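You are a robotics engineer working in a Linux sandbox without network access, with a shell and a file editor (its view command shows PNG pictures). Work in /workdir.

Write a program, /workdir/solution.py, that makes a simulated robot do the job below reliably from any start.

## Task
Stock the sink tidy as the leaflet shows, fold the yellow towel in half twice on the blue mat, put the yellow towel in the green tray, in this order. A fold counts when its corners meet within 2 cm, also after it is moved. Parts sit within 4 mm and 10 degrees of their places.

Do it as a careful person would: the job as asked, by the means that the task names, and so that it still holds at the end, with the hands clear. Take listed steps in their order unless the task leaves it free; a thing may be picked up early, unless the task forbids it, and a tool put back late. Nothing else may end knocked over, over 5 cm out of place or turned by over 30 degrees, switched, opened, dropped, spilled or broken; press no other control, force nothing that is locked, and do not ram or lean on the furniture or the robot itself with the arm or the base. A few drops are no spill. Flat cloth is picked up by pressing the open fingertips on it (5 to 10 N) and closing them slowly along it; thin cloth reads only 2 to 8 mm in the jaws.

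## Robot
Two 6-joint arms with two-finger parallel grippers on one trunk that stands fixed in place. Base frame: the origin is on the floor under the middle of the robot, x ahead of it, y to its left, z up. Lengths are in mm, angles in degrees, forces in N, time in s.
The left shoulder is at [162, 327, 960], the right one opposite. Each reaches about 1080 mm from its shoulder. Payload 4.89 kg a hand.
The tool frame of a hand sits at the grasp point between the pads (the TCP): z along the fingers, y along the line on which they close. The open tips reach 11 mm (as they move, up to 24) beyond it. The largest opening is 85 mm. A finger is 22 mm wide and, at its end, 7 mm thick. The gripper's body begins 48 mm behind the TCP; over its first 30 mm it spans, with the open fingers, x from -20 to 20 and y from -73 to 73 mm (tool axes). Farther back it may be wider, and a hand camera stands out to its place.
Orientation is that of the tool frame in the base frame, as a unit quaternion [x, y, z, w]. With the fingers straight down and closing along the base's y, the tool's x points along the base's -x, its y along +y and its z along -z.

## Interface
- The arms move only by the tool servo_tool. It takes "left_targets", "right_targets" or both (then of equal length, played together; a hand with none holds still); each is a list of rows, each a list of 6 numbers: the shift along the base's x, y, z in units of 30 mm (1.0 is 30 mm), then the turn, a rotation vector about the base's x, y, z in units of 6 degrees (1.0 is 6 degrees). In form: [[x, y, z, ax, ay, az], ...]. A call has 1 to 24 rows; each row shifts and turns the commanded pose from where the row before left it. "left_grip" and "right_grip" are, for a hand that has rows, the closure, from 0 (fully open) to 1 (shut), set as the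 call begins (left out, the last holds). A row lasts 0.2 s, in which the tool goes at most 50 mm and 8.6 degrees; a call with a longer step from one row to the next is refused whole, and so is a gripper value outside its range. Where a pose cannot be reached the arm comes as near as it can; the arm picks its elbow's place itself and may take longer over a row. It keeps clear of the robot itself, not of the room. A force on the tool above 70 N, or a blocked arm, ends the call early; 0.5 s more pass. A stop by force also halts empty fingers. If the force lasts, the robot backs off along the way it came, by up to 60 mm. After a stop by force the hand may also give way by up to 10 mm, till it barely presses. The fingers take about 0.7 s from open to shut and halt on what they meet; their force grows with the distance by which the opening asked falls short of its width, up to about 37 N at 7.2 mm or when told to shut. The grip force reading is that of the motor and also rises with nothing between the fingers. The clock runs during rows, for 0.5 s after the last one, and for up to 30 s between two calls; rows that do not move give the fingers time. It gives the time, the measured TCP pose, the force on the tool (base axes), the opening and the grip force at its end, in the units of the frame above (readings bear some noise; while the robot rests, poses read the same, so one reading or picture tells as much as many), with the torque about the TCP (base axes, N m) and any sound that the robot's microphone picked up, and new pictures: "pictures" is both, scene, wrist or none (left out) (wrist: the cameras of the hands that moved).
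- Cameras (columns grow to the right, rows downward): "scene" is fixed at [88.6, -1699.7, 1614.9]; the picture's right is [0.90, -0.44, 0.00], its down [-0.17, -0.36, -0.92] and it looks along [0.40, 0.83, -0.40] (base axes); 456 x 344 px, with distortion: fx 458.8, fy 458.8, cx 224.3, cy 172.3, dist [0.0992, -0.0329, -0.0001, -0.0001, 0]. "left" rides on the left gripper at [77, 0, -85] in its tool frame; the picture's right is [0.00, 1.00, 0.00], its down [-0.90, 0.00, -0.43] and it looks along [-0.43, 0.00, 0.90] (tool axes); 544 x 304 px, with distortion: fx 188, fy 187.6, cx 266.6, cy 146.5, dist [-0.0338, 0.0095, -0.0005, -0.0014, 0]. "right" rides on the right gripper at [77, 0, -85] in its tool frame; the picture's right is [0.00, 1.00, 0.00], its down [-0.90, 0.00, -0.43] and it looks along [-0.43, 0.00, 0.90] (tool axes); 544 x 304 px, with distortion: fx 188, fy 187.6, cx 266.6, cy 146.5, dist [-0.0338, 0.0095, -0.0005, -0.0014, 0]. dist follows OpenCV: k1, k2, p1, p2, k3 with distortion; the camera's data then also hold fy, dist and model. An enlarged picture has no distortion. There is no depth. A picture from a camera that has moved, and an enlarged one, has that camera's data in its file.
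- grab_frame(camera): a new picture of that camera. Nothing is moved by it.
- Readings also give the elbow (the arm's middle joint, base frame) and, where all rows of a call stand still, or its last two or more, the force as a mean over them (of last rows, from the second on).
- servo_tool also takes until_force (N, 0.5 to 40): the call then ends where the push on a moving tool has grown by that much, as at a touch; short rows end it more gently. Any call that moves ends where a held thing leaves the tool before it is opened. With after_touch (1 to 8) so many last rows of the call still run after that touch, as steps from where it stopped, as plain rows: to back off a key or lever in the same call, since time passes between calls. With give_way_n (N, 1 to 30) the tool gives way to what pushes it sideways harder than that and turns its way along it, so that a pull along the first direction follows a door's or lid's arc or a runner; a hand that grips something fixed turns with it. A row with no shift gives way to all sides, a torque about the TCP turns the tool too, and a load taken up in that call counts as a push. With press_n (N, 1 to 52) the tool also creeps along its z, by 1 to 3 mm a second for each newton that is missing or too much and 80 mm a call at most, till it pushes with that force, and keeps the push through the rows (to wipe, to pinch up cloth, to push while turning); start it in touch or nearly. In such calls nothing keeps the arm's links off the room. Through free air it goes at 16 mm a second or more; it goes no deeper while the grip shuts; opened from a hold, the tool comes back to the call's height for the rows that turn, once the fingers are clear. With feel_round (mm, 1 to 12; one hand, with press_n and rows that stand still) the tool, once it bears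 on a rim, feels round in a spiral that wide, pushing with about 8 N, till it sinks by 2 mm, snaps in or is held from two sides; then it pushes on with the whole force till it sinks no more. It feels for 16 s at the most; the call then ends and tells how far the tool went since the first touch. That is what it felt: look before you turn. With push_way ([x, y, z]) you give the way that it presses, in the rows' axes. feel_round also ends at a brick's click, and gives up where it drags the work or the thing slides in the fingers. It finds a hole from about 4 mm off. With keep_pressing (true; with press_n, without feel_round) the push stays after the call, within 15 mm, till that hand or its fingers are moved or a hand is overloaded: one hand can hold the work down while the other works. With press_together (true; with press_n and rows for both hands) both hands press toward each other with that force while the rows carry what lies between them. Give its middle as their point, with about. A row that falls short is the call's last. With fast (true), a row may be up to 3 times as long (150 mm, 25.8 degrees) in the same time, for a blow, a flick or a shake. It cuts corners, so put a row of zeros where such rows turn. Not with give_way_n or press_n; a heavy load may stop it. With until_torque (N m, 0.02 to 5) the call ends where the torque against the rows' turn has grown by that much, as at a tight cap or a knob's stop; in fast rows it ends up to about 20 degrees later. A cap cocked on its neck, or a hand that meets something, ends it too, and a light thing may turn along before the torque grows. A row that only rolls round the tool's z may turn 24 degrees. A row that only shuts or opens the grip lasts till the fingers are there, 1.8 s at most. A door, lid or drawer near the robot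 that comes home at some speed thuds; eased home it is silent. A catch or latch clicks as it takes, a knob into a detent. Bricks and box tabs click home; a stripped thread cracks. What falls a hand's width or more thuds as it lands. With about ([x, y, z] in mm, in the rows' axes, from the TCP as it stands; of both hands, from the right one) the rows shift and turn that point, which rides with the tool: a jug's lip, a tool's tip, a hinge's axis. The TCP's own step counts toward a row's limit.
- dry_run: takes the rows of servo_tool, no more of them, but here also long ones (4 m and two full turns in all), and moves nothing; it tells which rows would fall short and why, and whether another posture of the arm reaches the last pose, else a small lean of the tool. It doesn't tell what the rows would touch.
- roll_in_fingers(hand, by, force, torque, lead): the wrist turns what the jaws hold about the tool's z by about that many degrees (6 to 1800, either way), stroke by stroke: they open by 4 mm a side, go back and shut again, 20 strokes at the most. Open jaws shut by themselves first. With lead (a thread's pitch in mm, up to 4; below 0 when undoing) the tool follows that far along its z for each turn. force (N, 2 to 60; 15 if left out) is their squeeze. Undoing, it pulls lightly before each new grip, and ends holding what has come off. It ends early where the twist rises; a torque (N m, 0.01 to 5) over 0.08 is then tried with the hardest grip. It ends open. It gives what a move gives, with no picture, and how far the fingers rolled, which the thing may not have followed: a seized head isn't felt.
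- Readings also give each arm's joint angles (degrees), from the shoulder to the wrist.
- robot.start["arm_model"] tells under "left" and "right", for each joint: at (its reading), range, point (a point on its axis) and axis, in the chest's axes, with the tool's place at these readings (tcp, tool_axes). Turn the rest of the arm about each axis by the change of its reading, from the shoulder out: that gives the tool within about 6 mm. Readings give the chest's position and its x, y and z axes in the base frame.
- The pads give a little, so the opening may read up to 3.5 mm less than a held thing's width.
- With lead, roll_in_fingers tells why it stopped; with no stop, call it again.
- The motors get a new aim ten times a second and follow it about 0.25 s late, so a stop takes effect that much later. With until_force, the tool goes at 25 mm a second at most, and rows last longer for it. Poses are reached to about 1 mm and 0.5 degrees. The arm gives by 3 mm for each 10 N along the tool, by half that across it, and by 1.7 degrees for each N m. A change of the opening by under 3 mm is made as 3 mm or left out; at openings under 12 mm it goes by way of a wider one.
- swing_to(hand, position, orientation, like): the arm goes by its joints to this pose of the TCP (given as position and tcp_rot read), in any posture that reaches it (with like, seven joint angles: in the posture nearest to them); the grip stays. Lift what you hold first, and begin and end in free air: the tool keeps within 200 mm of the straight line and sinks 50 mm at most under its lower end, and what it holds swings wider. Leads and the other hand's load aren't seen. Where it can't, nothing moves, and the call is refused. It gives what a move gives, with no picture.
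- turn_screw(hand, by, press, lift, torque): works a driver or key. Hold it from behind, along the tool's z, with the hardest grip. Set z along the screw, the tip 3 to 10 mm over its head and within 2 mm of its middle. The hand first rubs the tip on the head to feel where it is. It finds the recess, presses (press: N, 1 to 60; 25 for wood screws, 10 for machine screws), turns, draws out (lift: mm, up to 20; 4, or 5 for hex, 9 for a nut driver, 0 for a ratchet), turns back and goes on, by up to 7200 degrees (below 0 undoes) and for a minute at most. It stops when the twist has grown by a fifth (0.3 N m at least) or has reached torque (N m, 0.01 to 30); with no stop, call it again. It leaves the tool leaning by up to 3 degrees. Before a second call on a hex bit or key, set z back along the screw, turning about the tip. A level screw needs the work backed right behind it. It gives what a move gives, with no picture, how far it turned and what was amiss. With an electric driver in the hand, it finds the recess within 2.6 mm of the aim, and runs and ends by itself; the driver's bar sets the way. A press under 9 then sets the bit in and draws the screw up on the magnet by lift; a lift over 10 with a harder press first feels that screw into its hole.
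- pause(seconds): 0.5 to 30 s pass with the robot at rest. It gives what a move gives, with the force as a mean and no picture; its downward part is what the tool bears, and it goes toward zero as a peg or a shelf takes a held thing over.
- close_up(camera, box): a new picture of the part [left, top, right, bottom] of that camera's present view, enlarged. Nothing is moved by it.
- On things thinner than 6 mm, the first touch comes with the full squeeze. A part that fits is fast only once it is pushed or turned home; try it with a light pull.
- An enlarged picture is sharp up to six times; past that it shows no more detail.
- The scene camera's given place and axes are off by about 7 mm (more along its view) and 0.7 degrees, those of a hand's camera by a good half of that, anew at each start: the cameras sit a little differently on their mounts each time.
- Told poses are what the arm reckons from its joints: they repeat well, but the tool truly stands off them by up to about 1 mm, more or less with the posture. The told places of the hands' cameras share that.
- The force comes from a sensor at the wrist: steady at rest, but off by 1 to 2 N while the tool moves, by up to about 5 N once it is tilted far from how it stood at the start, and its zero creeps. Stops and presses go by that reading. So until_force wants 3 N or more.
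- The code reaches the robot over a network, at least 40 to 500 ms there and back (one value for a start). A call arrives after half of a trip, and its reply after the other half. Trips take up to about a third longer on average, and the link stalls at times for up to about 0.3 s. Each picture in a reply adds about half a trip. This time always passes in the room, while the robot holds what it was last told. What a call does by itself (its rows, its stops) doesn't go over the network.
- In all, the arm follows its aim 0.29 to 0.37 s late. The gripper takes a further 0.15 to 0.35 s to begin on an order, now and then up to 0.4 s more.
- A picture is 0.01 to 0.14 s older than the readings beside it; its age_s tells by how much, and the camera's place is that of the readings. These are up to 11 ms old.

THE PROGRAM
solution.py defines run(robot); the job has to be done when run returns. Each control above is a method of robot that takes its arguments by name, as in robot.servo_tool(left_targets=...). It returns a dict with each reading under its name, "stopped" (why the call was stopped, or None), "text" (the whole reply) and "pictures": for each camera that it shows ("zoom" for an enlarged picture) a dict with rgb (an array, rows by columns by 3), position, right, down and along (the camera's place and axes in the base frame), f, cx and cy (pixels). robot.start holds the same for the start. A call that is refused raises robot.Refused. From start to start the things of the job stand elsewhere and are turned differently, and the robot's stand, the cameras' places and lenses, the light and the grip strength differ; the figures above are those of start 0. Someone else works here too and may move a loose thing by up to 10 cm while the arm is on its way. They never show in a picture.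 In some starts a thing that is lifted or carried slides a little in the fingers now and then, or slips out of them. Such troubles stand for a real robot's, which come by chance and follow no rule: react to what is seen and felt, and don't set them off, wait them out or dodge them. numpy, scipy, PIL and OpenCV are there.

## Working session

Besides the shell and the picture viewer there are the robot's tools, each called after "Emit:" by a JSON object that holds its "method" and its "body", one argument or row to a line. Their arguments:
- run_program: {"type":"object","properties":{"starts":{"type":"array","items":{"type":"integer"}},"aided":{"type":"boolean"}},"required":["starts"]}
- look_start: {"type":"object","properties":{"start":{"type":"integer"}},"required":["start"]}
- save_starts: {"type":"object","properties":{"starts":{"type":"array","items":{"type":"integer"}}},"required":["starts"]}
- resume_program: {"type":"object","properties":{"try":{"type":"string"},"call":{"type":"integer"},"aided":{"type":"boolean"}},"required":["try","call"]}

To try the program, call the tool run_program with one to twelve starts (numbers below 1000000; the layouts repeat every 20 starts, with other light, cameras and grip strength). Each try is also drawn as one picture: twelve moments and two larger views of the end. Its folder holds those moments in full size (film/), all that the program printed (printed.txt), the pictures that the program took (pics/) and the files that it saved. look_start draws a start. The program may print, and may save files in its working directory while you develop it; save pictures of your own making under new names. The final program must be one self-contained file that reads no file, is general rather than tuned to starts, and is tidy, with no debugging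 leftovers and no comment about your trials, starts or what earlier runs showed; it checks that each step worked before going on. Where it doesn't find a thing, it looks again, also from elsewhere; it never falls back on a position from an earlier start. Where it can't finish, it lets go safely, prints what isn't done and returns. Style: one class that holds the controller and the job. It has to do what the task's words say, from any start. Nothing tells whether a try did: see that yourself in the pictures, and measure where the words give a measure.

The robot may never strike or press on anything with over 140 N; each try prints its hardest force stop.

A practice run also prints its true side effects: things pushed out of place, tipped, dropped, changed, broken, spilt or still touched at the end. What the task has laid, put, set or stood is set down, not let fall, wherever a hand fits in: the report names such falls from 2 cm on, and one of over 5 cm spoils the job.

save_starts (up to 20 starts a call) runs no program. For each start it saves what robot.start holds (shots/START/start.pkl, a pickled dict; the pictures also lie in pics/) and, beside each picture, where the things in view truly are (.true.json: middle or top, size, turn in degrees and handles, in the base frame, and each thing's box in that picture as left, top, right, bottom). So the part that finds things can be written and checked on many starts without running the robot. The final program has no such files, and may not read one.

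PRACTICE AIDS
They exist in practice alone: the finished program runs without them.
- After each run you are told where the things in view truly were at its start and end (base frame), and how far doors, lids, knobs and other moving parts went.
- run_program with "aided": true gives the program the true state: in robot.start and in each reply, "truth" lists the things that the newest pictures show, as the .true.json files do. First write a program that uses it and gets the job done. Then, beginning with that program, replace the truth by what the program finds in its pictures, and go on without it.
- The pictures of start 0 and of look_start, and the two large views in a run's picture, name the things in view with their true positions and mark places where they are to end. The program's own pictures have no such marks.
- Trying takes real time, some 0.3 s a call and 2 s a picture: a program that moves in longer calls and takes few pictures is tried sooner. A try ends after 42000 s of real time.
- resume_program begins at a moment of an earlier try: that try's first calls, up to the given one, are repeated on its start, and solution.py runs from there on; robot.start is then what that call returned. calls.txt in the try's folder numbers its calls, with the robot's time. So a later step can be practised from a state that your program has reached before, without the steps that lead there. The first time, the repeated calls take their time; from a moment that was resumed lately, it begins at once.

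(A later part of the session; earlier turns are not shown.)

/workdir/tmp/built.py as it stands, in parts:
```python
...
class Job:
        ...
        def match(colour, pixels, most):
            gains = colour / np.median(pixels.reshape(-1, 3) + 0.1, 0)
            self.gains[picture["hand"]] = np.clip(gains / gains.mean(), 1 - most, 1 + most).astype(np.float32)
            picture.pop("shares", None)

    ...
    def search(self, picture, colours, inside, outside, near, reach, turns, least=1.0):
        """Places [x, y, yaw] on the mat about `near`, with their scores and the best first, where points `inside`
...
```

```bash
cd /workdir; sed -n 254,488p src/cloth.py
```

```text
        if not self.holds(poses):
            raise Trouble("the towel slipped out of the fingers")

    def corner_grip(self, hand, corner, final):
        """The grip on a flat corner after which the edge in the jaws' line points to the mat's front once the
        hand's yaw is `final`."""
        second, arm = (corner[2] + corner[3]) / 2 + 45, corner[:2] - [60, 420 * SIDE[hand]]
        skew = np.clip(self.near_turn(self.bearing(arm) + 90 - second, 0, 180), -15, 15) * np.clip(np.linalg.norm(arm) / 50 - 18, 0, 1)
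        inward = self.heading(second + skew)
        yaw = self.near_turn(final + second + skew - self.bearing(-self.back), self.azimuth(hand, corner))
        return {hand: (corner[:2] + (14 + skew / 3) * self.heading(corner[2]) - (5 + abs(skew) / 5) * inward, inward, yaw)}

    def take_first(self, hand, corner, final):
        """Pinches a flat corner of the lying towel."""
        def grip(corner):
            return self.corner_grip(hand, corner, final)

        def best(middle, half, picture):
            return next((place for score, place in self.find_corners(picture, middle, half)
                         if score > 0.7 and abs(grip(place)[hand][2] - self.azimuth(hand, place)) < 170), None)

        for _ in range(5):
            self.hover(grip(corner), HEM)
            seen = best(corner[:2], 70, self.look_down(hand, corner[:2], 75))
            if seen is None:
                self.follow([{hand: (self.where(hand) + [0, 0, 130, 0, 0, 0], None)}], rest=1)
                corner = best(corner[:2], 190, self.look_down(hand, corner[:2], 190))
                if corner is None:
                    break
            elif self.pinch(grip(seen), HEM):
                return
            else:
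                self.let_go([hand], 40)
        raise Trouble("no corner of the towel could be taken")

    def straddle(self, hand, tip, other):
        """Sets the open jaws round a narrow tip of the towel, leaning clear of the other hand's pose. Returns the
        yaw that turns the tip's root towards the other hand in the hang, or None."""
        yaw = self.near_turn(tip[1], self.azimuth(hand, tip[0]), 180)
        self.travel(hand, self.options(hand, self.pose(tip[0], TABLE + 80, yaw))[0][0], 38)
        tip = self.find_tip(hand, tip[0], -self.heading(tip[1]), 30, 30)
        if tip is None:
            return None
        yaw, way = self.near_turn(tip[1], yaw, 180), self.heading(tip[1])
        pitches = np.arange(-40, 41, 4.0)
        point = tip[0] + 8 * way
        poses = np.array([self.pose(point, TABLE + 1.5 + 11 * abs(np.sin(np.radians(pitch))), yaw, pitch * way) for pitch in pitches])
        apart = self.apart(*((poses, other[None]) if hand == "left" else (other[None], poses)), 38)
        goal = poses[np.argmin(np.abs(pitches) + 4 * np.maximum(0, [[22], [10], [10]] - np.array([apart, *self.room(hand, poses, 38)])).sum(0))]
        self.must(self.move({hand: [goal + [0, 0, 60, 0, 0, 0]]}, gap=38))
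        self.must(self.move({hand: [goal + [0, 0, 15, 0, 0, 0], goal]}, step=16))
        return yaw + self.near_turn(self.bearing(self.back) - tip[1], 0) - 45

    def stretch(self, hand, shift):
        """Parts the hands till the edge between them is taut. Returns how far apart they are."""
        self.move({hand: [self.where(hand) + [*shift, 0, 0, 0, 0]]}, step=4.4, until_force=3.5)
        return np.linalg.norm((self.where("left") - self.where("right"))[:2]) * self.holds(HANDS)

    def lay_forward(self, poses, sag={}):
        """Lowers the hanging towel from these poses and trails it towards the robot, so that its other end lies
        flat. Piles up the rest. Some hands may sag."""
        sagging = {hand: q - [0, 0, sag.get(hand, 0), 0, 0, 0] for hand, q in poses.items()}
        depth = np.mean([self.depth(q) for q in poses.values()])
        self.glide(sagging, -self.back, [(0, 417)], step=30, rest=1)
        self.glide(sagging, -self.back, [(0, 400), (24, 381), (90, 346), (245, 240)], step=30)
        self.glide(poses, -self.back, [(depth - 55, 150), (depth - 72, 24)], step=36)
        self.let_go(poses, way=-self.back)

    def spread_out(self):
        """Hangs the towel from two corners and lays it down towards the robot."""
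        near, far = self.near, OTHER[self.near]
        final = self.near_turn(self.bearing(self.aside), 85 - 20 * SIDE[far], 180)
        middle, sag = self.spot(200), 45
        self.look_over(near, middle, 300)
        corners = self.find_corners(self.look_down(near, middle, 280), middle, 290)
        if not corners:
            raise Trouble("no corner of the towel was seen")
        best = corners[0][1]
        tips = [tip for tip in self.tips_of(self.find_outlines(near, middle, 280, True)[0], 30)
                if np.linalg.norm(tip[0] - best[:2]) > 100 and tip[2] > 40 and self.distance(np.r_[tip[0], 0]) > 40]
        other = self.options(far, self.pose(best, TABLE, self.corner_grip(far, best, final)[far][2]))[0][0]
        second = self.straddle(near, tips[0], other) if tips else None
        if second is None:
            raise Trouble("no second tip of the towel was seen")
        self.take_first(far, best, final)
        self.jaws([near], 0)
        if not self.holds(HANDS):
            self.let_go(HANDS)
            raise Trouble("the towel's tip was not gripped")

        def abreast(depth, span, height):
            return {far: self.over(depth, -span / 2, height, final), near: self.over(depth, span / 2, height, second)}

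        lifted = {hand: self.where(hand) + [0, 0, 70, 0, 0, 0] for hand in HANDS}
        turning = {hand: (q + abreast(220, 210, 270)[hand][0]) / 2 for hand, q in lifted.items()}
        apart = turning[far][:2] - turning[near][:2]
        for hand, sign in ((far, 1), (near, -1)):
            turning[hand][:2] += sign * (200 * self.unit(apart) - apart) / 2
        self.follow([*({hand: (q, None) for hand, q in poses.items()} for poses in (lifted, turning)), abreast(220, 210, 270),
                     abreast(DEPTH, 225, 420)], step=36, rest=1)
        span = self.stretch(near, 78 * self.aside)
        if not 246 < span < 300:
            raise Trouble("the hands do not hold a short edge of the towel")
        self.lay_forward({hand: q for hand, (q, _) in abreast(DEPTH, np.sqrt((span - 6) ** 2 - sag ** 2), 0).items()}, {near: sag})

    @staticmethod
    def square_corner(rim, way, side):
        """Where those edges of an outline meet that face `way` and `side`, and how far it strays from a square
        corner there."""
        if not len(rim):
            return np.zeros(2), np.inf
        axes = np.array([way, side])
        rim = rim @ axes.T
        tip = rim[np.argmax(rim.sum(1))]
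        runs = [rim[(np.abs(tip[1 - k] - rim[:, 1 - k] - 33) < 19) & (rim[:, k] > tip[k] - 28), k] for k in (0, 1)]
        if min(map(len, runs)) < 12:
            return np.linalg.solve(axes, tip), np.inf
        corner = np.array([np.median(run) for run in runs])
        return np.linalg.solve(axes, corner), max(np.linalg.norm(corner - tip), *(np.ptp(np.percentile(run, [10, 90])) for run in runs))

    def find_end(self, hand, near, way, side, reach):
        """The towel's corner within reach of a spot, as square_corner gives it, or None."""
        corner, flaw = self.square_corner(self.find_outlines(hand, near, reach + 60)[0], way, side)
        return (corner, flaw) if flaw < np.inf and np.linalg.norm(corner - near) < reach + 5 else None

    def sight_ends(self, ends, way, reach=40):
        """Has each hand's camera find its end {hand: point} of an edge that faces `way`, as find_end does."""
        middle, _, out = self.facing(ends, way)
        return {hand: self.find_end(hand, point, out, self.unit(point - middle), reach) for hand, point in ends.items()}

    def facing(self, ends, way):
        """The middle of an edge, its length, and the way that it faces."""
        across = self.left_of(self.unit(ends["left"] - ends["right"]))
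        return sum(ends.values()) / 2, np.linalg.norm(ends["left"] - ends["right"]), across * np.sign(across @ way)

    def find_quad(self, hand, middle, slant=0.0):
        """Sights the lying towel from above. Returns its outline, its corners, keyed by (1 for the back or -1,
        1 for the left or -1), and their flaws."""
        self.look_over(hand, middle, 260)
        rim = self.find_outlines(hand, middle, 240)[0]
        if len(rim) < 200:
            raise Trouble("the towel is not where it was")
        back = self.heading(self.near_turn(cv2.minAreaRect(rim.astype(np.float32))[2], self.bearing(self.back) + slant, 90))
        seen = {(i, j): self.square_corner(rim, i * back, j * self.left_of(back)) for i in (1, -1) for j in (1, -1)}
        return rim, *({key: corner[k] for key, corner in seen.items()} for k in (0, 1))

    def check_fold(self, corners, width):
        """Makes sure, by the folded towel's outline and by the white lines of its top layer, that the layers end together."""
        corner, left, back = corners[-1, -1], corners[1, 1] - corners[1, -1], corners[1, -1] - corners[-1, -1]
        margins = self.margin(corner, corner + 0.6 * left, self.unit(back)), self.margin(corner, corner + back, self.unit(left))
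        if max(*np.abs(margins), abs(np.linalg.norm(left) - width) - 5, abs(np.linalg.norm(back) - HALF - 7) - 8) > 21:
            raise Trouble("the corners of the folded towel do not meet")

    def by_hand(self, left, right):
        """The ends of an edge, the left one first, given to the hands."""
        return dict(zip(HANDS, (left, right) if self.aside @ [-1, 1] > 0 else (right, left)))

    def edge(self, depth, slant=0.0):
        """The ends of a short edge across the lane."""
        half = WIDTH / 2 * self.heading(self.bearing(self.aside) + slant)
        return self.by_hand(self.spot(depth) + half, self.spot(depth) - half)

    def take_edge(self, ends, way, width=0, inset=-5):
        """Pinches the towel near the ends of its edge that faces `way`, from so far inside. Returns a function that
        gives the hands' poses on the mat at another, opposite edge, so wide, and the way that this one faces."""
        def grips(yaws):
            middle, _, out = self.facing(ends, way)
            spots = {hand: point - inset * out + np.outer(np.arange(18, 50, 4), self.unit(middle - point)) for hand, point in ends.items()}
            return {hand: (row[np.argmax(np.minimum(self.distance(np.c_[row - 24 * out, np.full(8, TABLE + 20)]), 24))], -out,
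                           self.near_turn(self.bearing(out) + 90, yaws[hand], 180)) for hand, row in spots.items()}

        def place(target):
            goal, _, faces = self.facing(target, -out)
            turn = self.near_turn(self.bearing(-faces) - self.bearing(out), 0)
            sides = {hand: (q[:2] - middle) @ self.left_of(out) for hand, q in now.items()}
            return {hand: self.pose(goal + self.left_of(-faces) * (sides[hand] + np.sign(sides[hand]) * slack / 2), TABLE, q[3] + turn,
                                    self.heading(q[3] + turn) * (q[4:] @ self.heading(q[3]))) for hand, q in now.items()}, faces

        for _ in range(3):
            yaws = self.hover(grips(dict.fromkeys(HANDS, 0)), HEM, flip=True)
            ends = {hand: end[0] if end else ends[hand] for hand, end in self.sight_ends(ends, way).items()}
            if self.pinch(grips(yaws), HEM):
                (middle, length, out), now = self.facing(ends, way), {hand: self.where(hand) for hand in HANDS}
                slack = np.clip(width - length, 1, 10)
                self.glide({hand: np.r_[q[:2], TABLE, q[3:]] for hand, q in now.items()}, -out, [(5, 50)], step=24)
                return place
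            self.let_go(HANDS, way=way)
        raise Trouble("the towel's edge was not gripped at both ends")

    def land(self, poses, way, inset, lofty=None):
        """Brings the held edge down on the one that faces `way`, lets go and strokes its curl out, over any rim. A hand
        on a lofty pile passes over it without touching, or it would drag the towel along."""
        def clear(hand, ahead, up):
            q = poses[hand] + [*way * ahead, up + 20 * (hand == lofty), 0, 0, 0]
            balls, radii, _ = self.arm(hand, q + np.outer(np.arange(0, 40, 2), [0, 0, 1, 0, 0, 0]), 28)
            return q + [0, 0, 2 * np.argmax((self.distance(balls[:, [0, 4]]) - radii[0]).min(1) > -2), 0, 0, 0], None

        self.glide(poses, way, [(-inset - 8, 27), (-inset, 13)], step=16, rest=1)
        self.jaws(poses, 28)
        stroke = (2 - inset, 13), (-20, 13), (-4, 13), (6, 50), (6, 90)
        self.must(self.follow([{hand: clear(hand, *place) for hand in poses} for place in stroke], step=15, gap=28))

    def draw_up(self, poses, way, length):
        """Hangs the held towel down before the table, and draws it up over the edge till its lower end lies flat
        at these poses."""
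        brink = np.mean([self.depth(q) for q in poses.values()]) - BRINK
        clear = max(self.depth(q) for q in poses.values()) + 70
        self.glide(poses, way, [(clear - 150, 260), (clear - 50, 375), (clear, 380)], step=36, rest=3)
        self.glide(poses, way, [(clear, 290), (clear - 60, 275), (brink - 135, 235), (brink - 220, 160), (brink - 268, 70),
                                (-length, 45)], step=30)

    def shove(self, hand, start, end):
        """Slides the folded towel to the front. One open finger glides on the mat from one point to another, against
        the closed edge; the other hovers over the cloth and keeps it from arching."""
        opening = 70
        wish = self.pose(start - self.back * opening / 2, TABLE - 2, self.bearing(self.aside), -self.back * self.tilt(8, opening))
        first = self.fit({hand: (wish, self.aside)}, opening, True)[hand]
        first[2] += 11 * abs(np.sin(np.radians(first[4:] @ self.aside)))
        last = first + [*(end - start), 0, 0, 0, 0]
        self.travel(hand, first + [0, 0, 50, 0, 0, 0], opening, TABLE + 70)
        self.must(self.move({hand: [first + [0, 0, 12, 0, 0, 0], first]}, step=16))
        self.must(self.move({hand: [first, first, last]}, step=8, rest=1, press_n=4, push_way=[0, 0, -1]))
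        self.must(self.move({hand: [last + [*(4 * self.back), up, 0, 0, 0] for up in (8, 70)]}, step=24))

    def jut_out(self, hand, middle, side, width, jut):
        """Slides the folded towel by its back edge till its front corner on that side juts out so far over the table's
        edge. Returns its corners; those at the front that droop or are unclear are reckoned from the back ones."""
        slant, goal = SLANT, BRINK - jut + HALF - 9
        for attempt in range(5):
            rim, corners, flaws = self.find_quad(hand, middle, slant)
            if not attempt:
                self.check_fold(corners, width)
            middle, edge = sum(corners.values()) / 4, corners[1, -side] - corners[1, side]
            slant = self.near_turn(self.bearing(edge) - self.bearing(self.aside), 0, 180)
            for j in (1, -1):
```

```bash
cd /workdir; cat src/job.py; cat tmp/trial.py; cat dev7.py; cat tmp/exp_rel.py | head -80; ls runs | tail -30
```

```text
from tidy import *
from cloth import *


class Job:
    """Stocks the sink tidy, folds the towel twice and lays it into the green tray."""

    def __init__(self, robot):
        self.robot, self.state = robot, dict(robot.start)
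        self.mounts = {hand: (np.zeros(4), -1) for hand in HANDS}
        self.gains, self.blocks, self.parts, self.homes = {}, {}, {}, {}
        self.origin = self.back = self.aside = self.near = self.lane = self.tidy = self.stripes = None

    def work(self):
        steps = [("finding the things", self.survey), ("stocking the sink tidy", self.stock_tidy),
                 ("folding the towel", self.fold_towel), ("putting the towel into the green tray", self.put_in_tray)]
        try:
            while steps:
                steps[0][1]()
                del steps[0]
        except (Trouble, self.robot.Refused) as trouble:
            print(f"Not done: {', '.join(name for name, _ in steps)} ({trouble}).")
        try:
            self.lay_off()
            for hand in HANDS:
                self.park(hand)
        except (Trouble, self.robot.Refused) as trouble:
            print(f"The hands could not be taken clear ({trouble}).")
class Dev(CLog,Job):
    def __init__(s,robot):
        Job.__init__(s,robot); s.setup(robot); s.v=int(robot.start['left_position'][0]*10)%2; s.trail=(12,24)[s.v]; s.say('VARIANT',s.v); s.patted=False
    def stock_tidy(s):
        try: super().stock_tidy()
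        except Exception as e:
            s.say('FAIL',repr(e)[:80],traceback.format_exc()[-900:]); print('FAIL',repr(e)[:90]); s.park('left')
    def fold_towel(s):
        try: super().fold_towel()
        except Exception as e: s.say('FAIL',repr(e)[:80],traceback.format_exc()[-900:]); raise
    def land(s,poses,way,inset,lofty=None):
        super().land(poses,way,inset,lofty)
        if lofty:
            c=s.peek('landed',s.where(lofty)[:3]-[0,0,100],130)
            if c is not None and c[0,2]>741+13:
                s.park(OTHER[lofty]); p=c[0,:2]+9*s.unit(s.back-way); q=s.pose(p,TABLE,s.where(lofty)[3])
                s.move({lofty:[q+[0,0,60,0,0,0]]},gap=0,rest=4); s.move({lofty:[q+[0,0,3,0,0,0]]},step=14,rest=4); s.move({lofty:[q+[0,0,100,0,0,0]]},step=20)
                s.peek('patted',s.where(lofty)[:3]-[0,0,100],130)
def run(robot):
    (Dev if 'truth' in robot.start else Job)(robot).work()
"""helpers for resumed cloth experiments"""
from dev6 import *
import glob,re,ast
class Res(CLog):
    def restore(s,robot,run,k=-1):
        s.setup(robot); D=pickle.load(open(sorted(glob.glob(f'/workdir/runs/{run}/[0-9]*.pkl'))[k],'rb')); vars(s).update(D['me'])
        for h,m in re.findall(r'mount (\w+) (\[.*?\])',open(f'/workdir/runs/{run}/log.txt').read()): s.mounts[h]=(np.array(ast.literal_eval(m)),0.5)
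        if not hasattr(s,'lane'): s.lane=(np.array(ast.literal_eval(re.findall(r'LANE (.*)',open(f'/workdir/runs/{run}/log.txt').read())[0]))-s.origin)@s.aside
        s.wait(0.5); s.robot.start=dict(s.state,pictures={h:robot.grab_frame(camera=h)['pictures'][h] for h in HANDS})
    def zoom(s,tag,p,half=120,cam='scene'):
        if cam=='scene':
            if not hasattr(s,'scene'): s.scene=s.robot.grab_frame(camera='scene')['pictures']['scene']
            u=s.project(s.scene,np.array(p,float)); r=half*s.scene['f']/np.linalg.norm(np.array(p)-s.scene['position'])
            z=s.robot.close_up(camera='scene',box=[int(u[0]-r),int(u[1]-r*.75),int(u[0]+r),int(u[1]+r*.75)])['pictures']['zoom']
        else: z=Sight.look(s,cam,s.ring(p[2],half)+[*p[:2],0])
        s.k+=1; cv2.imwrite(f'{s.k:03d}_{tag}.png',z['rgb'][:,:,::-1]); c=s.corners()
        if c is not None: s.say('ZOOM',tag,I(s.wf(c)),s.op,'t',s.state['t'],'call',s.calls); print(tag,I(s.wf(c)),s.state['t'],s.calls)
        return c
    def wait(s,t): s.state.update(s.robot.pause(seconds=t))
import sys; sys.path.insert(0,'/workdir')
from dev7 import *
import json
class Job(Res,Motion,Sight,Tidy,Cloth): pass
def run(robot):
    V=json.load(open('/workdir/tmp/var.json')); j=Job()
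    fs=sorted(glob.glob(f'/workdir/runs/{V["run"]}/[0-9]*.pkl')); j.restore(robot,V['run'],[i for i,f in enumerate(fs) if int(f.split('/')[-1][:3])<=V['pic']][-1])
    way=j.heading(V['way']); now={h:j.where(h) for h in HANDS}; base={h:j.pose(q[:2],TABLE,q[3]) for h,q in now.items()}
    at=j.where(V.get('at','left'))[:3]+[*way*20,0]
    j.zoom('start',at,V.get('half',90))
    for st in V['steps']:
        if st[0]=='jaws': j.jaws(HANDS,st[1]); gap=st[1]
        elif st[0]=='zoom': j.zoom('z',at,V.get('half',90))
        elif st[0]=='wait': j.wait(st[1])
        else: j.follow([{h:(q+[*way*a,u,0,0,0],None) for h,q in base.items()} for a,u in st[1]],step=st[0],gap=gap)
    j.zoom('end',at,V.get('half',90))
067_start414
067_start416
067_start417
067_start418
068_start416
069_start416
070_start420
070_start421
070_start423
070_start425
070_start427
070_start428
070_start431
070_start433
070_start435
070_start436
070_start437
070_start439
071_start441
071_start442
071_start444
071_start445
071_start446
071_start447
071_start448
071_start449
071_start451
071_start453
071_start455
071_start459
```

```bash
cd /workdir; cat dev6.py; ls runs/071_start455; tail -40 runs/071_start455/log.txt | cut -c1-260
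```

```text
"""cloth logging harness: uses truth only for printing"""
from dev5 import *
from cloth import *
from devlib import index
class CLog(Log):
    C=None
    def wf(s,p):
        p=np.atleast_2d(p); d=p[:,:2]-s.spot(0); return np.c_[d@s.back,d@s.aside,p[:,2:3]-741]
    def corners(s):
        t=[t for t in s.truth or [] if t['name']=='yellow towel']
        if t: s.C=np.array(t[0]['own_corners']); s.op=t[0]['lies_open']; return s.C
    def peek(s,tag,p=None,half=230):
        if p is None: im=s.robot.grab_frame(camera='scene')['pictures']['scene']
        else:
            S=s.robot.start['pictures'].get('scene') or s.robot.grab_frame(camera='scene')['pictures']['scene']; u=s.project(S,np.array(p,float)); r=half*S['f']/np.linalg.norm(np.array(p)-S['position'])
            b=np.clip([u[0]-r,u[1]-r,u[0]+r,u[1]+r],0,[455,343,455,343]); im=s.robot.close_up(camera='scene',box=[int(x) for x in b])['pictures']['zoom']
        s.k+=1; cv2.imwrite(f'{s.k:03d}_{tag}.png',im['rgb'][:,:,::-1]); c=s.corners()
        if c is not None: s.say('PEEK',tag,I(s.wf(c)),s.op)
        return c
    def intool(s,h,c):
        q=s.where(h); return I(s.rotation(q).inv().apply(c-q[:3]))
    def find_corners(s,p,m,half):
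        r=super().find_corners(p,m,half); c=s.corners(); o=[]
        for sc,pl in r[:3]:
            if c is None: o.append((round(float(sc),2),)); continue
            d=np.linalg.norm(c[:,:2]-pl[:2],axis=1); i=d.argmin(); o.append((round(float(sc),2),f'c{i}',round(d[i]),int(c[i,2]-741),I(pl[2:]-s.bearing(s.back))))
        s.say('CORN',sys._getframe(1).f_code.co_name,o,'c2',c is not None and I(s.wf(c[2])[0])); return r
    def servo(s,**o):
        r=super().servo(**o)
        if 'press_n' in o:
            L=sys._getframe(2).f_locals
            s.say('   press',r['t'],[R1([s.where(h)[2]-TABLE,s.where(h)[4:]@L['grips'][h][1],r[h+'_finger_gap'],r[h+'_ft_force'][2],L['imbalance'](h)]) for h in L['grips']] if 'imbalance' in L else '')
        return r
    def pinch(s,grips,stages):
        r=super().pinch(grips,stages); s.say('PINCH',stages,{h[0]:(I(s.wf(s.where(h))[0]),I(s.where(h)[3:]),s.state[h+'_finger_gap']) for h in grips},'t',s.state['t'],'call',s.calls); return r
    def held(s,c,hands): return [(h[0],int(i),s.intool(h,c[i])) for h in hands for i in range(4) if np.linalg.norm(c[i]-s.where(h)[:3])<45]
    def glide(s,poses,way,path,**k):
        super().glide(poses,way,path,**k); who=sys._getframe(1).f_code.co_name
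        if who=='lay_forward' and path==[(0,417)] or who=='put_in_tray' and path[0][0]<0:
            c=s.peek(who+('_hang' if path[-1][1]>100 else '_down'),[*s.spot(50),780] if len(poses)>1 else s.where(next(iter(poses)))[:3]-[0,0,60],300 if len(poses)>1 else 200); s.say('HELD',c is not None and s.held(c,poses),'t',s.state['t'],'call',s.calls)
    def find_end(s,hand,near,way,side,reach):
        r=super().find_end(hand,near,way,side,reach); c=s.corners(); f=sys._getframe(1)
        while f.f_code.co_name in('sight_ends','<dictcomp>'): f=f.f_back
        p=near if r is None else r[0]
        s.say('END',f.f_code.co_name,hand[0],r is not None and (I(s.wf(p)[0]),round(r[1])),c is not None and [(i,I(s.wf(c[i])[0]-[*s.wf(p)[0],0])) for i in range(4) if np.linalg.norm(c[i,:2]-p)<60 and c[i,2]<775]); return r

    def find_tip(s,hand,near,way,reach=40,chord=22):
        r=super().find_tip(hand,near,way,reach,chord); c=s.corners(); who=sys._getframe(1).f_code.co_name; who=sys._getframe(2).f_code.co_name if who=='sight_ends' else who
        p=near if r is None else r[0]
        s.say('TIP',who,hand[0],r is not None and (I(s.wf(p)[0]),round(s.near_turn(r[1]-s.bearing(s.back),0)),round(r[2])),c is not None and [(i,I(s.wf(c[i])[0]-[*s.wf(p)[0],0])) for i in range(4) if np.linalg.norm(c[i,:2]-p)<60 and c[i,2]<785]); return r

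    def stretch(s,hand,shift):
        f0=[s.state[h+'_ft_force'] for h in HANDS]; r=super().stretch(hand,shift); f1=[s.state[h+'_ft_force'] for h in HANDS]; c=s.peek('taut',(s.where('left')+s.where('right'))[:3]/2-[0,0,190])
        s.say('TAUT',round(r),R1((np.array(f1)-f0)[:,:2]@s.unit(shift)),c is not None and [(int(i),s.intool(h,c[i])) for h in HANDS for i in [np.linalg.norm(c-s.where(h)[:3],axis=1).argmin()]]); return r

    def find_outlines(s,hand,middle,reach,whole=False):
        o=super().find_outlines(hand,middle,reach,whole); c=s.corners(); who=sys._getframe(1).f_code.co_name
        if c is not None and who not in('find_tip','find_end','sight_tail','<listcomp>'):
            D=lambda i,j: round(np.linalg.norm(c[i]-c[j]))
            s.say('SHEET',who,I(s.wf(c)),s.op,'d12,d03',D(1,2),D(0,3),'spread',max(D(i,j) for i in range(4) for j in range(4)),'t',s.state['t'],'call',s.calls)
        return o
    def lies_at(s,hand,spot):
        r=super().lies_at(hand,spot); c=s.corners(); s.say('LIES',r,{h[0]:s.state[h+'_finger_gap'] for h in HANDS},c is not None and I(s.wf(c)),'t',s.state['t'],'call',s.calls); return r
    def find_tray(s,hand):
        b=s.blocks['green tray']; super().find_tray(hand); a=s.blocks['green tray']; t=s.T.get('linen tray')
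        s.say('TRAY',[(I(x[0]-t['top'][:2]),round((x[1]-t['yaw'])%180-90,1),I(x[2])) for x in (b,a)] if t else (b,a))
    def shot(s,tag,h):
        rot,tcp=s.tool(h); z=Sight.look(s,h,rot.apply([(55,80,60),(55,-80,60),(-10,70,-15),(-10,-70,-15)])+tcp)
        s.k+=1; cv2.imwrite(f'{s.k:03d}_{tag}.png',z['rgb'][::-1,::-1,::-1]); c=s.corners()
        s.say('SHOT',tag,c is not None and I(s.wf(c)),c is not None and s.held(c,[h]),s.state[h+'_finger_gap'],I(s.wf(s.where(h))[0]),'t',s.state['t'],'call',s.calls)
    def scoop(s,hand,*a):
        r=super().scoop(hand,*a)
        if r: s.shot('scoop',hand)
        return r
    def back_out(s,hand,*a):
        s.shot('miss',hand); return super().back_out(hand,*a)
    def lay_off(s):
        s.peek('layoff'); s.say('LAYOFF',traceback.format_exc()[-200:].replace('\n',' ')); return super().lay_off()
    def find_brink(s,p):
        o=s.spot(0); super().find_brink(p); s.say('BRINK',R1(o),R1(s.spot(0)),round(s.bearing(s.back),1),round(float(s.ct),2))
    def find_quad(s,*a):
        r=super().find_quad(*a); s.say('QUAD',sys._getframe(1).f_code.co_name,[I([*s.wf(p)[0],min(r[2][k],99)]) for k,p in r[1].items()]); return r
    def find_lane(s,*c):
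        super().find_lane(*c); s.say('LANE',I(s.spot(140)))
    def sight_tail(s,tail,way):
        r=super().sight_tail(tail,way); c=s.corners()
        s.say('TAIL',{h[0]:I(s.wf(p)[0]) for h,p in r[0].items()},round(min(r[1],99),1),'ahead',[round((r[0][h]-tail[h])@way) for h in HANDS],c is not None and I(s.wf(c[:2]))); return r
001_calibratel.pkl
002_surveyl.pkl
003_calibrater.pkl
004_surveyr.pkl
005_surveyl.pkl
006_surveyr.pkl
007_calibratel.pkl
008_overviewl.pkl
009_takel.pkl
010_putl.pkl
011_seatedl.pkl
012_takel.pkl
013_putl.pkl
014_seatedl.pkl
015_takel.pkl
016_putl.pkl
017_seatedl.pkl
018_takel.pkl
019_putl.pkl
020_seatedl.pkl
021_takel.pkl
022_putl.pkl
023_seatedl.pkl
024_calibratel.pkl
025_find_brinkl.pkl
026_spread_outl.pkl
027_spread_outl.pkl
028_straddlel.pkl
029_take_firstr.pkl
030_taut.png
031_lay_forward_hang.png
032_calibrater.pkl
033_find_quadr.pkl
034_take_edgel.pkl
035_take_edger.pkl
036_sight_tailr.pkl
037_sight_taill.pkl
038_calibrater.pkl
039_find_quadr.pkl
040_scoop.png
041_fold_twicer.pkl
042_landed.png
043_calibrater.pkl
044_find_quadr.pkl
045_calibrater.pkl
046_find_quadr.pkl
047_calibrater.pkl
048_find_trayr.pkl
049_miss.png
050_find_quadr.pkl
051_find_quadr.pkl
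052_find_trayr.pkl
053_scoop.png
054_put_in_tray_hang.png
055_put_in_tray_down.png
056_find_quadr.pkl
057_layoff.png
calls.txt
film
film.png
log.txt
pics
printed.txt
solution.py
SHOT miss [[45, -85, 16], [-6, -110, 36], [-2, -107, 34], [15, -101, 22]] [('r', 1, [2, 1, -13]), ('r', 2, [1, 0, -8]), ('r', 3, [-1, -2, 13])] 2.8 [4, -105, 29] t 341.2 call 188
  jaws 72 [(72.0, 0.1)]
  mv back_out 347.0 {'r': [579, -164, 813, 105, 50, 14]} [('r', [-22, 243])] ap 418 err [0.7] gap [27.6, 72.0] 
  mv travel 353.7 {'r': [710, -65, 1000, -90, 0, 0]} [('r', [57, 119])] ap 374 err [0.6] gap [27.6, 85.2] 
 pic 050_find_quadr call 193
SHEET find_quad [[-34, -134, 14], [-31, -131, -1], [-30, -128, 1], [-26, -134, 12]] 0.26 d12,d03 4 8 spread 16 t 353.7 call 193
QUAD jut_out [[146, 40, 2], [169, -109, 4], [-52, 11, 7], [-37, -138, 4]]
  mv travel 356.2 {'r': [759, -107, 788, -90, -6, 0]} [('r', [61, 118])] ap 381 err [0.5] gap [27.6, 70.0] 
  mv shove 357.7 {'r': [759, -107, 738, -90, -6, 0]} [('r', [49, 129])] ap 418 err [0.7] gap [27.6, 70.0] 
   press 359.9 
  mv shove 359.9 {'r': [735, -115, 738, -90, -6, 0]} [('r', [49, 133])] ap 419 err [1.7] gap [27.6, 70.8] 
  mv shove 361.4 {'r': [739, -115, 808, -90, -6, 0]} [('r', [47, 145])] ap 418 err [2.0] gap [27.6, 70.0] 
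  mv travel 363.4 {'r': [670, -64, 1000, -90, 0, 0]} [('r', [64, 146])] ap 371 err [0.3] gap [27.6, 85.2] 
 pic 051_find_quadr call 199
SHEET find_quad [[-47, -129, 2], [-38, -126, -13], [-37, -124, -10], [-40, -130, 4]] 0.25 d12,d03 4 7 spread 18 t 363.4 call 199
QUAD jut_out [[142, 35, 2], [157, -114, 5], [-48, 18, 8], [-40, -133, 7]]
  mv travel 366.2 {'r': [886, -291, 1020, -90, 0, 0]} [('r', [186, 22])] ap 371 err [0.5] gap [27.6, 85.2] 
 pic 052_find_trayr call 201
TRAY [([0, 2], 0.3, [273, 208]), ([0, 2], 0.3, [273, 208])]
  mv travel 373.6 {'r': [580, -156, 813, 103, 51, 11]} [('r', [61, 22])] ap 408 err [1.0] gap [27.6, 72.0] 
  mv scoop 376.4 {'r': [623, -148, 721, 103, 51, 11]} [('r', [-22, 259])] ap 410 err [0.4] gap [27.6, 72.0] 
  mv scoop 378.9 {'r': [615, -135, 770, 103, 51, 11]} [('r', [-22, 258])] ap 408 err [0.6] gap [27.6, 72.0] 
  jaws 0 [(4.0, 37.3)]
SHOT scoop [[-14, -99, 38], [-20, -104, 40], [-20, -101, 40], [-3, -98, 29]] [('r', 0, [-2, -1, -13]), ('r', 1, [2, 1, -20]), ('r', 2, [-1, 1, -19]), ('r', 3, [0, -1, 1])] 4.0 [-4, -99, 29] t 381.4 call 207
  mv follow 384.9 {'r': [703, -116, 984, 88, 53, -23]} [('r', [27, 267])] ap 329 err [0.9] gap [27.6, 4.0] 
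  mv follow 388.4 {'r': [1025, -281, 994, 90, 54, -21]} [('r', [96, 93])] ap 337 err [1.5] gap [27.6, 4.0] 
PEEK put_in_tray_hang [[396, -239, 259], [389, -241, 262], [390, -238, 262], [407, -245, 252]] 0.09
HELD [('r', 0, [-2, -1, -12]), ('r', 1, [2, 1, -19]), ('r', 2, [-1, 0, -19]), ('r', 3, [0, -2, 2])] t 388.4 call 210
  mv follow 392.9 {'r': [805, -339, 781, 90, 54, -21]} [('r', [19, 93])] ap 442 err [1.3] gap [27.6, 4.0] 
PEEK put_in_tray_down [[176, -295, 48], [169, -298, 50], [170, -295, 50], [187, -302, 41]] 0.26
HELD [('r', 0, [-3, -2, -13]), ('r', 1, [2, 2, -18]), ('r', 2, [-1, 0, -18]), ('r', 3, [0, -1, 2])] t 392.9 call 212
  jaws 22 [(22.0, 0.2)]
  mv follow 397.1 {'r': [758, -352, 839, 90, 54, -21]} [('r', [23, 261])] ap 448 err [0.6] gap [27.6, 22.0] 
  mv travel 403.6 {'r': [886, -296, 1000, -90, 0, 0]} [('r', [56, 31])] ap 444 err [0.6] gap [27.6, 85.2] 
 pic 056_find_quadr call 217
SHEET find_quad [[162, -305, 15], [149, -308, 4], [152, -306, 6], [168, -310, 19]] 0.27 d12,d03 4 9 spread 24 t 403.6 call 217
QUAD put_in_tray [[406, -273, 6], [338, -413, 7], [215, -174, 4], [142, -318, 9]]
PEEK layoff [[162, -305, 15], [149, -308, 4], [152, -306, 6], [168, -310, 19]] 0.27
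LAYOFF NoneType: None 
  mv travel 407.4 {'r': [430, -470, 1090, 0, 0, 0]} [('r', [176, 32])] ap 334 err [0.5] gap [27.6, 85.2] 
```

```bash
cd /workdir; cat src/motion.py
```

```text
import numpy as np
from scipy.spatial.transform import Rotation as Rot

HANDS = ("left", "right")
SIDE = {"left": 1, "right": -1}
OTHER = {"left": "right", "right": "left"}
TABLE = 740.0
TIP = 24.0
DOWN = Rot.from_quat([0, 1, 0, 0])
STILL = [[0.0] * 6]
UP = np.array([0.0, 0.0, 1.0])


class Trouble(Exception):
    """A step did not go as planned."""


class Motion:
    # A pose is [x, y, z, yaw, lean x, lean y]: the place of the shut fingertips, the turn of the hand about
    # the vertical, and the angles by which the fingers point away from straight down.

    @staticmethod
    def heading(angle):
        return np.array([np.cos(np.radians(angle)), np.sin(np.radians(angle))])

    @staticmethod
    def bearing(v):
        return float(np.degrees(np.arctan2(v[1], v[0])))

    @staticmethod
    def near_turn(angle, near, period=360):
        return near + (angle - near + period / 2) % period - period / 2

    @staticmethod
    def unit(v):
        return np.asarray(v, float) / np.linalg.norm(v)

    @staticmethod
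    def left_of(way):
        return np.array([-way[1], way[0]])

    @staticmethod
    def pose(xy, z, yaw=0.0, lean=(0.0, 0.0)):
        return np.array([xy[0], xy[1], z, yaw, lean[0], lean[1]], float)

    @staticmethod
    def rotation(q):
        q = np.asarray(q)
        zero = np.zeros_like(q[..., 3])
        lean = Rot.from_rotvec(np.stack([q[..., 5], -q[..., 4], zero], -1), degrees=True)
        return lean * Rot.from_rotvec(np.stack([zero, zero, q[..., 3]], -1), degrees=True) * DOWN

    def posed(self, point, rot, rough):
        """The pose with this place and rotation, and a yaw near `rough`."""
        z = rot.apply(UP)
        lean = z[:2] / max(1e-9, np.hypot(*z[:2])) * np.degrees(np.arccos(np.clip(-z[2], -1, 1)))
        yaw = (self.rotation([0, 0, 0, 0, *lean]) * DOWN.inv()).inv() * rot * DOWN.inv()
        return np.r_[point, self.near_turn(yaw.as_rotvec(degrees=True)[2], rough), lean]

    def tipped(self, q, lean):
        """A pose tipped over by a further lean."""
        return self.posed(q[:3], self.rotation([0, 0, 0, 0, *lean]) * DOWN.inv() * self.rotation(q), q[3])

    def tool(self, hand):
        return Rot.from_quat(self.state[hand + "_tcp_rot"]), np.array(self.state[hand + "_position"])

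    def where(self, hand):
        (rot, tcp), joints = self.tool(hand), self.state[hand + "_joint angles"]
        return self.posed(tcp + TIP * rot.apply(UP), rot, (joints[6] - joints[0]) * SIDE[hand])

    def arm(self, hand, poses, gap):
        """Balls (centres, radii) that cover the arm at each pose, and how far it is from full stretch."""
        poses = np.atleast_2d(poses)
        axes = self.rotation(poses).as_matrix()
        z, side = axes[:, :, 2], SIDE[hand]
        tcp = poses[:, :3] - TIP * z
        base = np.array([60.0, 420.0 * side, 960.0])
        wrist = tcp - 242 * z
        reach = np.maximum(np.hypot(*(wrist - base)[:, :2].T), 140)
        turn = np.arctan2(*(wrist - base)[:, 1::-1].T) + side * np.arcsin(134 / reach)
        ahead = np.c_[np.cos(turn), np.sin(turn), 0 * turn]
        across = np.cross(UP, ahead)
        inward = -side * across
        link = np.cross(z, across)
        link /= np.linalg.norm(link, axis=1)[:, None]
        joint = wrist - 100 * link - 134 * inward
        span = np.linalg.norm(joint - base, axis=1)
        along = (joint - base) / span[:, None]
        short = np.clip(span, 60, 816)
        part = (425 ** 2 - 392 ** 2 + short ** 2) / (2 * short)
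        elbow = base + along * part[:, None] + np.cross(along, across) * np.sqrt(np.maximum(425 ** 2 - part ** 2, 0))[:, None]
        half = gap / 2
        body = [(0, s * y, back, r) for s in (1, -1) for y, back, r in
                ((half + 5, 5, 12), (half + 9, -20, 14), (half * 0.55 + 28, -52, 21), (32, -80, 21))]
        body += [(0, 0, -85, 34), (0, 0, -120, 40), (0, 0, -160, 42), (0, 0, -200, 42), (0, 0, -242, 44),
                 (0, 0, -265, 42), (77, 0, -95, 27), (50, 0, -115, 22)]
        body = np.array(body, float)
        balls = [tcp[:, None] + np.einsum("nij,kj->nki", axes, body[:, :3])]
        radii = list(body[:, 3])
        for start, end, count, radius in ((wrist - 120 * link, wrist - 40 * link, 3, 43),
                                          (joint - 15 * inward, joint + 90 * inward, 3, 43),
                                          (joint, elbow, 9, 44), (elbow, elbow + 140 * inward, 3, 62),
                                          (elbow + 138 * inward, base + 138 * inward, 7, 56)):
            balls.append(start[:, None] + (end - start)[:, None] * np.linspace(0, 1, count)[:, None])
            radii += [radius] * count
        twist = np.abs(poses[:, 3] - np.degrees(turn))
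        return np.concatenate(balls, 1), np.array(radii), np.minimum(817 - span, 3 * (175 - twist))

    def room(self, hand, poses, gap):
        """The least distance, at each pose, of the arm from the room's things, and from the end of its reach."""
        balls, radii, slack = self.arm(hand, poses, gap)
        balls, radii = balls[:, :-10], radii[:-10]
        free = (balls[:, :, 2] - radii - TABLE)[:, [2, 3, *range(6, len(radii))]].min(1)
        return np.minimum(free, (self.distance(balls) - radii).min(1)), slack

    def strain(self, hand, poses, gap):
        """A cost for poses that come near the room's things, or near the end of the arm's reach."""
        free, slack = self.room(hand, poses, gap)
        return 3 * max(0, 15 - slack.min()) + 3 * max(0, 6 - free.min())

    def distance(self, points):
        """How far points are from the things on the table."""
        least = np.full(points.shape[:-1], 999.0)
        for centre, angle, size, top in self.blocks.values():
            c, s = self.heading(angle)
            d = points[..., :2] - centre
            out = np.stack([np.abs(d @ [c, s]) - size[0] / 2, np.abs(d @ [-s, c]) - size[1] / 2, points[..., 2] - top], -1)
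            least = np.minimum(least, np.linalg.norm(np.maximum(out, 0), axis=-1) + np.minimum(out.max(-1), 0))
        return least

    def apart(self, left, right, gap):
        """The least distance between the arms for each pair of poses."""
        a, radii, _ = self.arm("left", left, gap)
        b = self.arm("right", right, gap)[0]
        square = (a * a).sum(-1)[:, :, None] + (b * b).sum(-1)[:, None] - 2 * a @ b.transpose(0, 2, 1)
        return (np.sqrt(np.maximum(square, 0)) - radii[:, None] - radii).min((1, 2))

    def servo(self, **order):
        self.state.update(self.robot.servo_tool(**order))
        return self.state

    def spread(self, ways, step, turn=8.2):
        """The poses, row by row, that lead the hands through their waypoints together."""
        rows = {hand: [self.where(hand)] for hand in ways}
        for goals in zip(*ways.values()):
            count = 1.0
            for hand, goal in zip(ways, goals):
                fine = np.linspace(rows[hand][-1], goal, 9)
                rots = self.rotation(fine)
                shifts = np.linalg.norm(np.diff(fine[:, :3] - TIP * rots.apply(UP), axis=0), axis=1)
                angles = np.degrees((rots[1:] * rots[:-1].inv()).magnitude())
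                count = max(count, 8 * shifts.max() / step, 8 * angles.max() / turn)
            count = int(np.ceil(count))
            for hand, goal in zip(ways, goals):
                rows[hand] += list(np.linspace(rows[hand][-1], goal, count + 1)[1:])
        return {hand: np.array(poses) for hand, poses in rows.items()}

    def move(self, ways, step=46, gap=None, rest=0, **options):
        """Leads each hand through its waypoints. Returns why the move was stopped, or None. It goes on where the
        robot only takes something to have left the fingers: the opening tells that better."""
        plan = self.spread(ways, step)
        while True:
            count = len(plan[next(iter(ways))]) - 1
            size = int(np.ceil((count + rest) / np.ceil((count + rest) / 24)))
            order = {} if gap is None else {hand + "_grip": max(0.0, 1 - gap / 85) for hand in ways}
            for hand, poses in plan.items():
                rots = self.rotation(poses)
                shifts = np.diff(poses[:, :3] - TIP * rots.apply(UP), axis=0) / 30
                turns = (rots[1:] * rots[:-1].inv()).as_rotvec(degrees=True) / 6
                order[hand + "_targets"] = (np.c_[shifts, turns].tolist() + STILL * rest)[:size]
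            stopped = self.servo(**order, **options)["stopped"]
            if stopped and "left the tool" in stopped:
                row = np.argmin(sum(np.linalg.norm(poses[:size + 1] - self.where(hand), axis=1) for hand, poses in plan.items()))
                plan = self.spread({hand: poses[min(row + 1, count):] for hand, poses in plan.items()}, step + 1)
            elif stopped:
                return stopped
            elif size < count:
                plan = {hand: poses[size:] for hand, poses in plan.items()}
            else:
                return "fell short" if max(np.linalg.norm((self.where(hand) - ways[hand][-1])[:3]) for hand in ways) > 15 else None

    def options(self, hand, q, way=None, gap=0.0, flip=False):
        """The best poses, with their costs, that lean a pose (along `way`, if one is given) or turn it by half turns
        till it is in reach and clear."""
        outward = self.unit(q[:2] - [60, 420 * SIDE[hand]])
        way, tilts = (outward, (0, -12, 12, -24, 24)) if way is None else (way, 0)
        lean, tilt, turn = (a.ravel() for a in np.meshgrid(np.arange(-36.0, 64, 4), tilts, np.arange(-360, 361, 180) if flip else 0))
        poses = q + np.c_[np.zeros((len(lean), 3)), turn, np.outer(lean, way) + np.outer(tilt, self.left_of(way))]
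        free, slack = self.room(hand, poses, gap)
        cost = np.abs(lean) + 1.3 * np.abs(tilt) + 4 * np.maximum(0, 13 - slack) + 4 * np.maximum(0, 14 - free)
        cost += flip * (np.abs(poses[:, 3]) + np.abs(poses[:, 3] - self.where(hand)[3])) / 30
        poses[:, :2] -= np.outer(np.clip(6 - slack, 0, 40), outward)
        best = np.argsort(cost)[:24]
        return poses[best], cost[best]

    def fit(self, wishes, gap=0.0, flip=False):
        """For {hand: (pose, way to lean)}: the best poses that also keep the arms apart."""
        (left, first), (right, second) = (self.options(hand, *wishes[hand], gap, flip) if hand in wishes else
                                          (self.where(hand)[None], np.zeros(1)) for hand in HANDS)
        i, j = np.indices((len(left), len(right))).reshape(2, -1)
        k = np.argmin(first[i] + second[j] + 2 * np.maximum(0, [[10], [22]] - self.apart(left[i], right[j], gap)).sum(0))
        return {hand: q for hand, q in zip(HANDS, (left[i[k]], right[j[k]])) if hand in wishes}

    def follow(self, wishes, **options):
        """Moves through a list of wishes as fit takes them."""
        steps = [self.fit(wish, options.get("gap") or 0.0) for wish in wishes]
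        return self.move({hand: [step[hand] for step in steps] for hand in steps[0]}, **options)

    def travel(self, hand, goal, gap, least=0.0):
        """Takes an empty hand to a pose: over the things on the table, clear of the other arm and no lower than `least`."""
        now, other = self.where(hand), self.where(OTHER[hand])
        home = self.unit([60, 420 * SIDE[hand]] - (now + goal)[:2] / 2)
        bow = np.array([0, 0.8, 1, 0.8, 0])
        plans = []
        for rise, wide in sorted(np.ndindex(10, 3), key=sum):
            z = max(least, min(now[2], goal[2])) + 35 * rise
            sloping = np.linspace(max(z, now[2]), max(z, goal[2]), 5)
            for heights in (sloping, sloping + 40 * bow, z):
                over = np.linspace(now, goal, 5) + 90 * wide * np.outer(bow, [*home, 0, 0, 0, 0])
                over[:, 2] = heights
                over = [q if slack > 8 else self.options(hand, q, None, gap)[0][0] for q, slack in zip(over, self.arm(hand, over, gap)[2])]
                way = np.array([now, *over, goal])
                poses = np.linspace(way[:-1], way[1:], 10, axis=1).reshape(-1, 6)
                free, slack = self.room(hand, poses[10:-10], gap)
                pair = (poses, other[None]) if hand == "left" else (other[None], poses)
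                fault = max(0, 12 - free.min()) + max(0, 10 - self.apart(*pair, gap)[1:-1].min()) + max(0, 2 - slack.min())
                plans.append((40 * fault + np.linalg.norm(np.diff(way[:, :3], axis=0), axis=1).sum(), way))
            if min(cost for cost, _ in plans) < np.abs(goal - now)[:3].sum() + 70 * (rise + wide):
                break
        way = min(plans, key=lambda plan: plan[0])[1]
        bends = np.abs(np.diff(way, 2, axis=0)).max(1) > 1e-6
        way = [q for q, before, bend in zip(way[1:], way, [*bends, True]) if bend and np.abs(q - before).max() > 1]
        self.must(self.move({hand: way or [goal]}, gap=gap, rest=1))

    @staticmethod
    def must(stopped):
        if stopped and "left the tool" not in stopped:
            raise Trouble("a move ended early: " + stopped)

    def azimuth(self, hand, point):
        """The yaw at which the wrist is in the middle of its range."""
        return self.bearing(point[:2] - [60, 420 * SIDE[hand]]) + 8 * SIDE[hand]

    def park(self, hand):
        """Takes an empty hand out of the way; first the other one, if that has come over to its side."""
        rests = {arm: self.pose((430, 470 * SIDE[arm]), 1090) for arm in HANDS}
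        if np.linalg.norm((self.where(hand) - rests[hand])[:3]) > 30:
            for arm in (OTHER[hand], hand) if self.where(OTHER[hand])[1] * SIDE[hand] > 100 else (hand,):
                self.travel(arm, rests[arm], self.state[arm + "_finger_gap"])

    def laden(self, hand):
        return self.state[hand + "_finger_gap"] > 0.5 and self.state[hand + "_grasp_force"] > 3

    def jaws(self, hands, gap, rows=1):
        order = {hand + "_targets": STILL * rows for hand in hands}
        self.servo(**order, **{hand + "_grip": max(0.0, 1 - gap / 85) for hand in hands})
```

```bash
cd /workdir; cat > tmp/sc.py <<'E'
import sys,glob,re,ast,numpy as np
for run in sys.argv[1:]:
  for d in sorted(glob.glob(f'runs/{run}_start*')):
    L=open(d+'/log.txt').read().split('\n'); pre=None; tray=False
    for l in L:
        if l.startswith('SHEET find_quad'): pre=np.array(ast.literal_eval(re.search(r'(\[\[.*?\]\])',l).group(1)))
        if l.startswith('TRAY'): tray=True
        if l.startswith('SHOT') and tray:
            m=re.match(r'SHOT (\w+) (\[\[.*?\]\]) (\[.*\]) ([\d.]+) (\[.*?\])',l); c=np.array(ast.literal_eval(m.group(2))); H={i:v for _,i,v in ast.literal_eval(m.group(3))}
            print(d[5:],m.group(1),'gap',m.group(4),'n',pre[:,0].tolist(),'z',pre[:,2].tolist(),'depth',[H[i][2] if i in H else None for i in range(4)])
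E
python3 tmp/sc.py 067 070 071
```

```text
067_start385 scoop gap 4.1 n [-39, -31, -33, -34] z [5, -12, -12, 4] depth [-38, -13, -32, -36]
067_start386 scoop gap 4.0 n [-38, -34, -37, -36] z [0, -7, -6, 0] depth [-13, -18, -18, -12]
067_start389 scoop gap 4.4 n [-37, -33, -35, -36] z [11, 0, 2, 10] depth [-19, -27, -31, -18]
067_start402 scoop gap 72.3 n [-37, -37, 22, 48] z [0, -2, 3, 2] depth [None, None, None, None]
067_start402 scoop gap 72.0 n [-37, -36, 24, 48] z [-2, -3, 4, 2] depth [None, None, None, None]
067_start402 scoop gap 72.3 n [-47, -47, 12, 39] z [-5, -6, 2, 2] depth [None, None, None, None]
067_start410 scoop gap 5.0 n [-42, -38, -41, -38] z [5, -5, -4, 5] depth [-9, -15, -21, -4]
067_start412 scoop gap 5.2 n [-34, -37, -39, -32] z [9, -4, -3, 7] depth [-7, -19, -25, -10]
067_start414 scoop gap 4.4 n [-39, -34, -39, -39] z [7, -3, -3, 5] depth [-29, -13, -27, -30]
067_start416 scoop gap 3.6 n [-39, -29, -30, -37] z [-5, -16, -16, -5] depth [-34, -9, -16, -20]
067_start418 scoop gap 3.8 n [-33, -31, -35, -31] z [9, 0, 1, 8] depth [-18, -17, -20, -18]
070_start420 scoop gap 3.6 n [-34, -37, -38, -32] z [13, -7, -6, 11] depth [-25, -13, -22, -25]
070_start423 scoop gap 4.0 n [-40, -42, -42, -40] z [7, -6, -4, 5] depth [-22, -23, -22, -21]
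070_start425 scoop gap 4.4 n [-37, -38, -41, -36] z [5, -8, -8, 5] depth [-31, -19, -32, -34]
070_start428 scoop gap 72.4 n [-37, -32, -32, -31] z [5, -8, -6, 9] depth [None, None, None, None]
070_start428 scoop gap 72.4 n [-40, -34, -32, -31] z [11, -8, -6, -2] depth [None, None, None, None]
070_start428 scoop gap 72.0 n [-45, -40, -38, -37] z [-8, -20, -17, -13] depth [None, None, None, None]
070_start433 scoop gap 3.6 n [-35, -29, -30, -33] z [7, -1, 1, 5] depth [-23, -7, -13, -25]
070_start435 scoop gap 3.9 n [-40, -33, -37, -39] z [5, -7, -8, 7] depth [-29, -16, -30, -28]
070_start436 scoop gap 4.5 n [-42, -34, -39, -40] z [4, -3, -2, 5] depth [-31, -15, -31, -33]
070_start437 scoop gap 3.9 n [-37, -30, -33, -36] z [11, 0, 2, 10] depth [-29, -18, -22, -30]
071_start441 miss gap 3.2 n [-38, -34, -39, -38] z [7, -2, -1, 7] depth [-10, -15, -16, 7]
071_start441 scoop gap 4.0 n [-43, -40, -43, -39] z [10, -10, -7, 8] depth [-7, -21, -21, -1]
071_start442 scoop gap 4.3 n [-39, -38, -36, -34] z [5, -5, -3, 5] depth [-21, -19, -15, -11]
071_start444 scoop gap 4.0 n [-40, -31, -37, -38] z [11, 0, 1, 10] depth [-15, -11, -21, -23]
071_start445 scoop gap 4.4 n [-39, -35, -37, -41] z [3, -14, -14, 1] depth [-22, -19, -20, -22]
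071_start446 scoop gap 5.3 n [-36, -34, -37, -34] z [0, -9, -9, 0] depth [-16, -19, -19, -17]
071_start447 scoop gap 4.1 n [-41, -30, -36, -38] z [9, 0, 2, 8] depth [-23, -10, -22, -20]
071_start448 scoop gap 4.0 n [-36, -34, -36, -35] z [8, -1, 0, 7] depth [-20, -19, -19, -19]
071_start449 scoop gap 4.0 n [-44, -39, -41, -39] z [2, -8, -7, 2] depth [-10, -18, -19, -14]
071_start451 scoop gap 3.8 n [-35, -30, -33, -32] z [8, -1, 1, 8] depth [-22, -14, -18, -19]
071_start453 miss gap 2.4 n [-43, -39, -41, -42] z [-11, -24, -24, -10] depth [None, -8, -4, 7]
071_start455 miss gap 2.8 n [-36, -32, -36, -31] z [5, -4, -4, 6] depth [None, -13, -8, 13]
071_start455 scoop gap 4.0 n [-47, -38, -37, -40] z [2, -13, -10, 4] depth [-13, -20, -19, 1]
071_start459 scoop gap 4.0 n [-34, -34, -37, -28] z [10, -1, 1, 9] depth [-16, -14, -18, -16]
```

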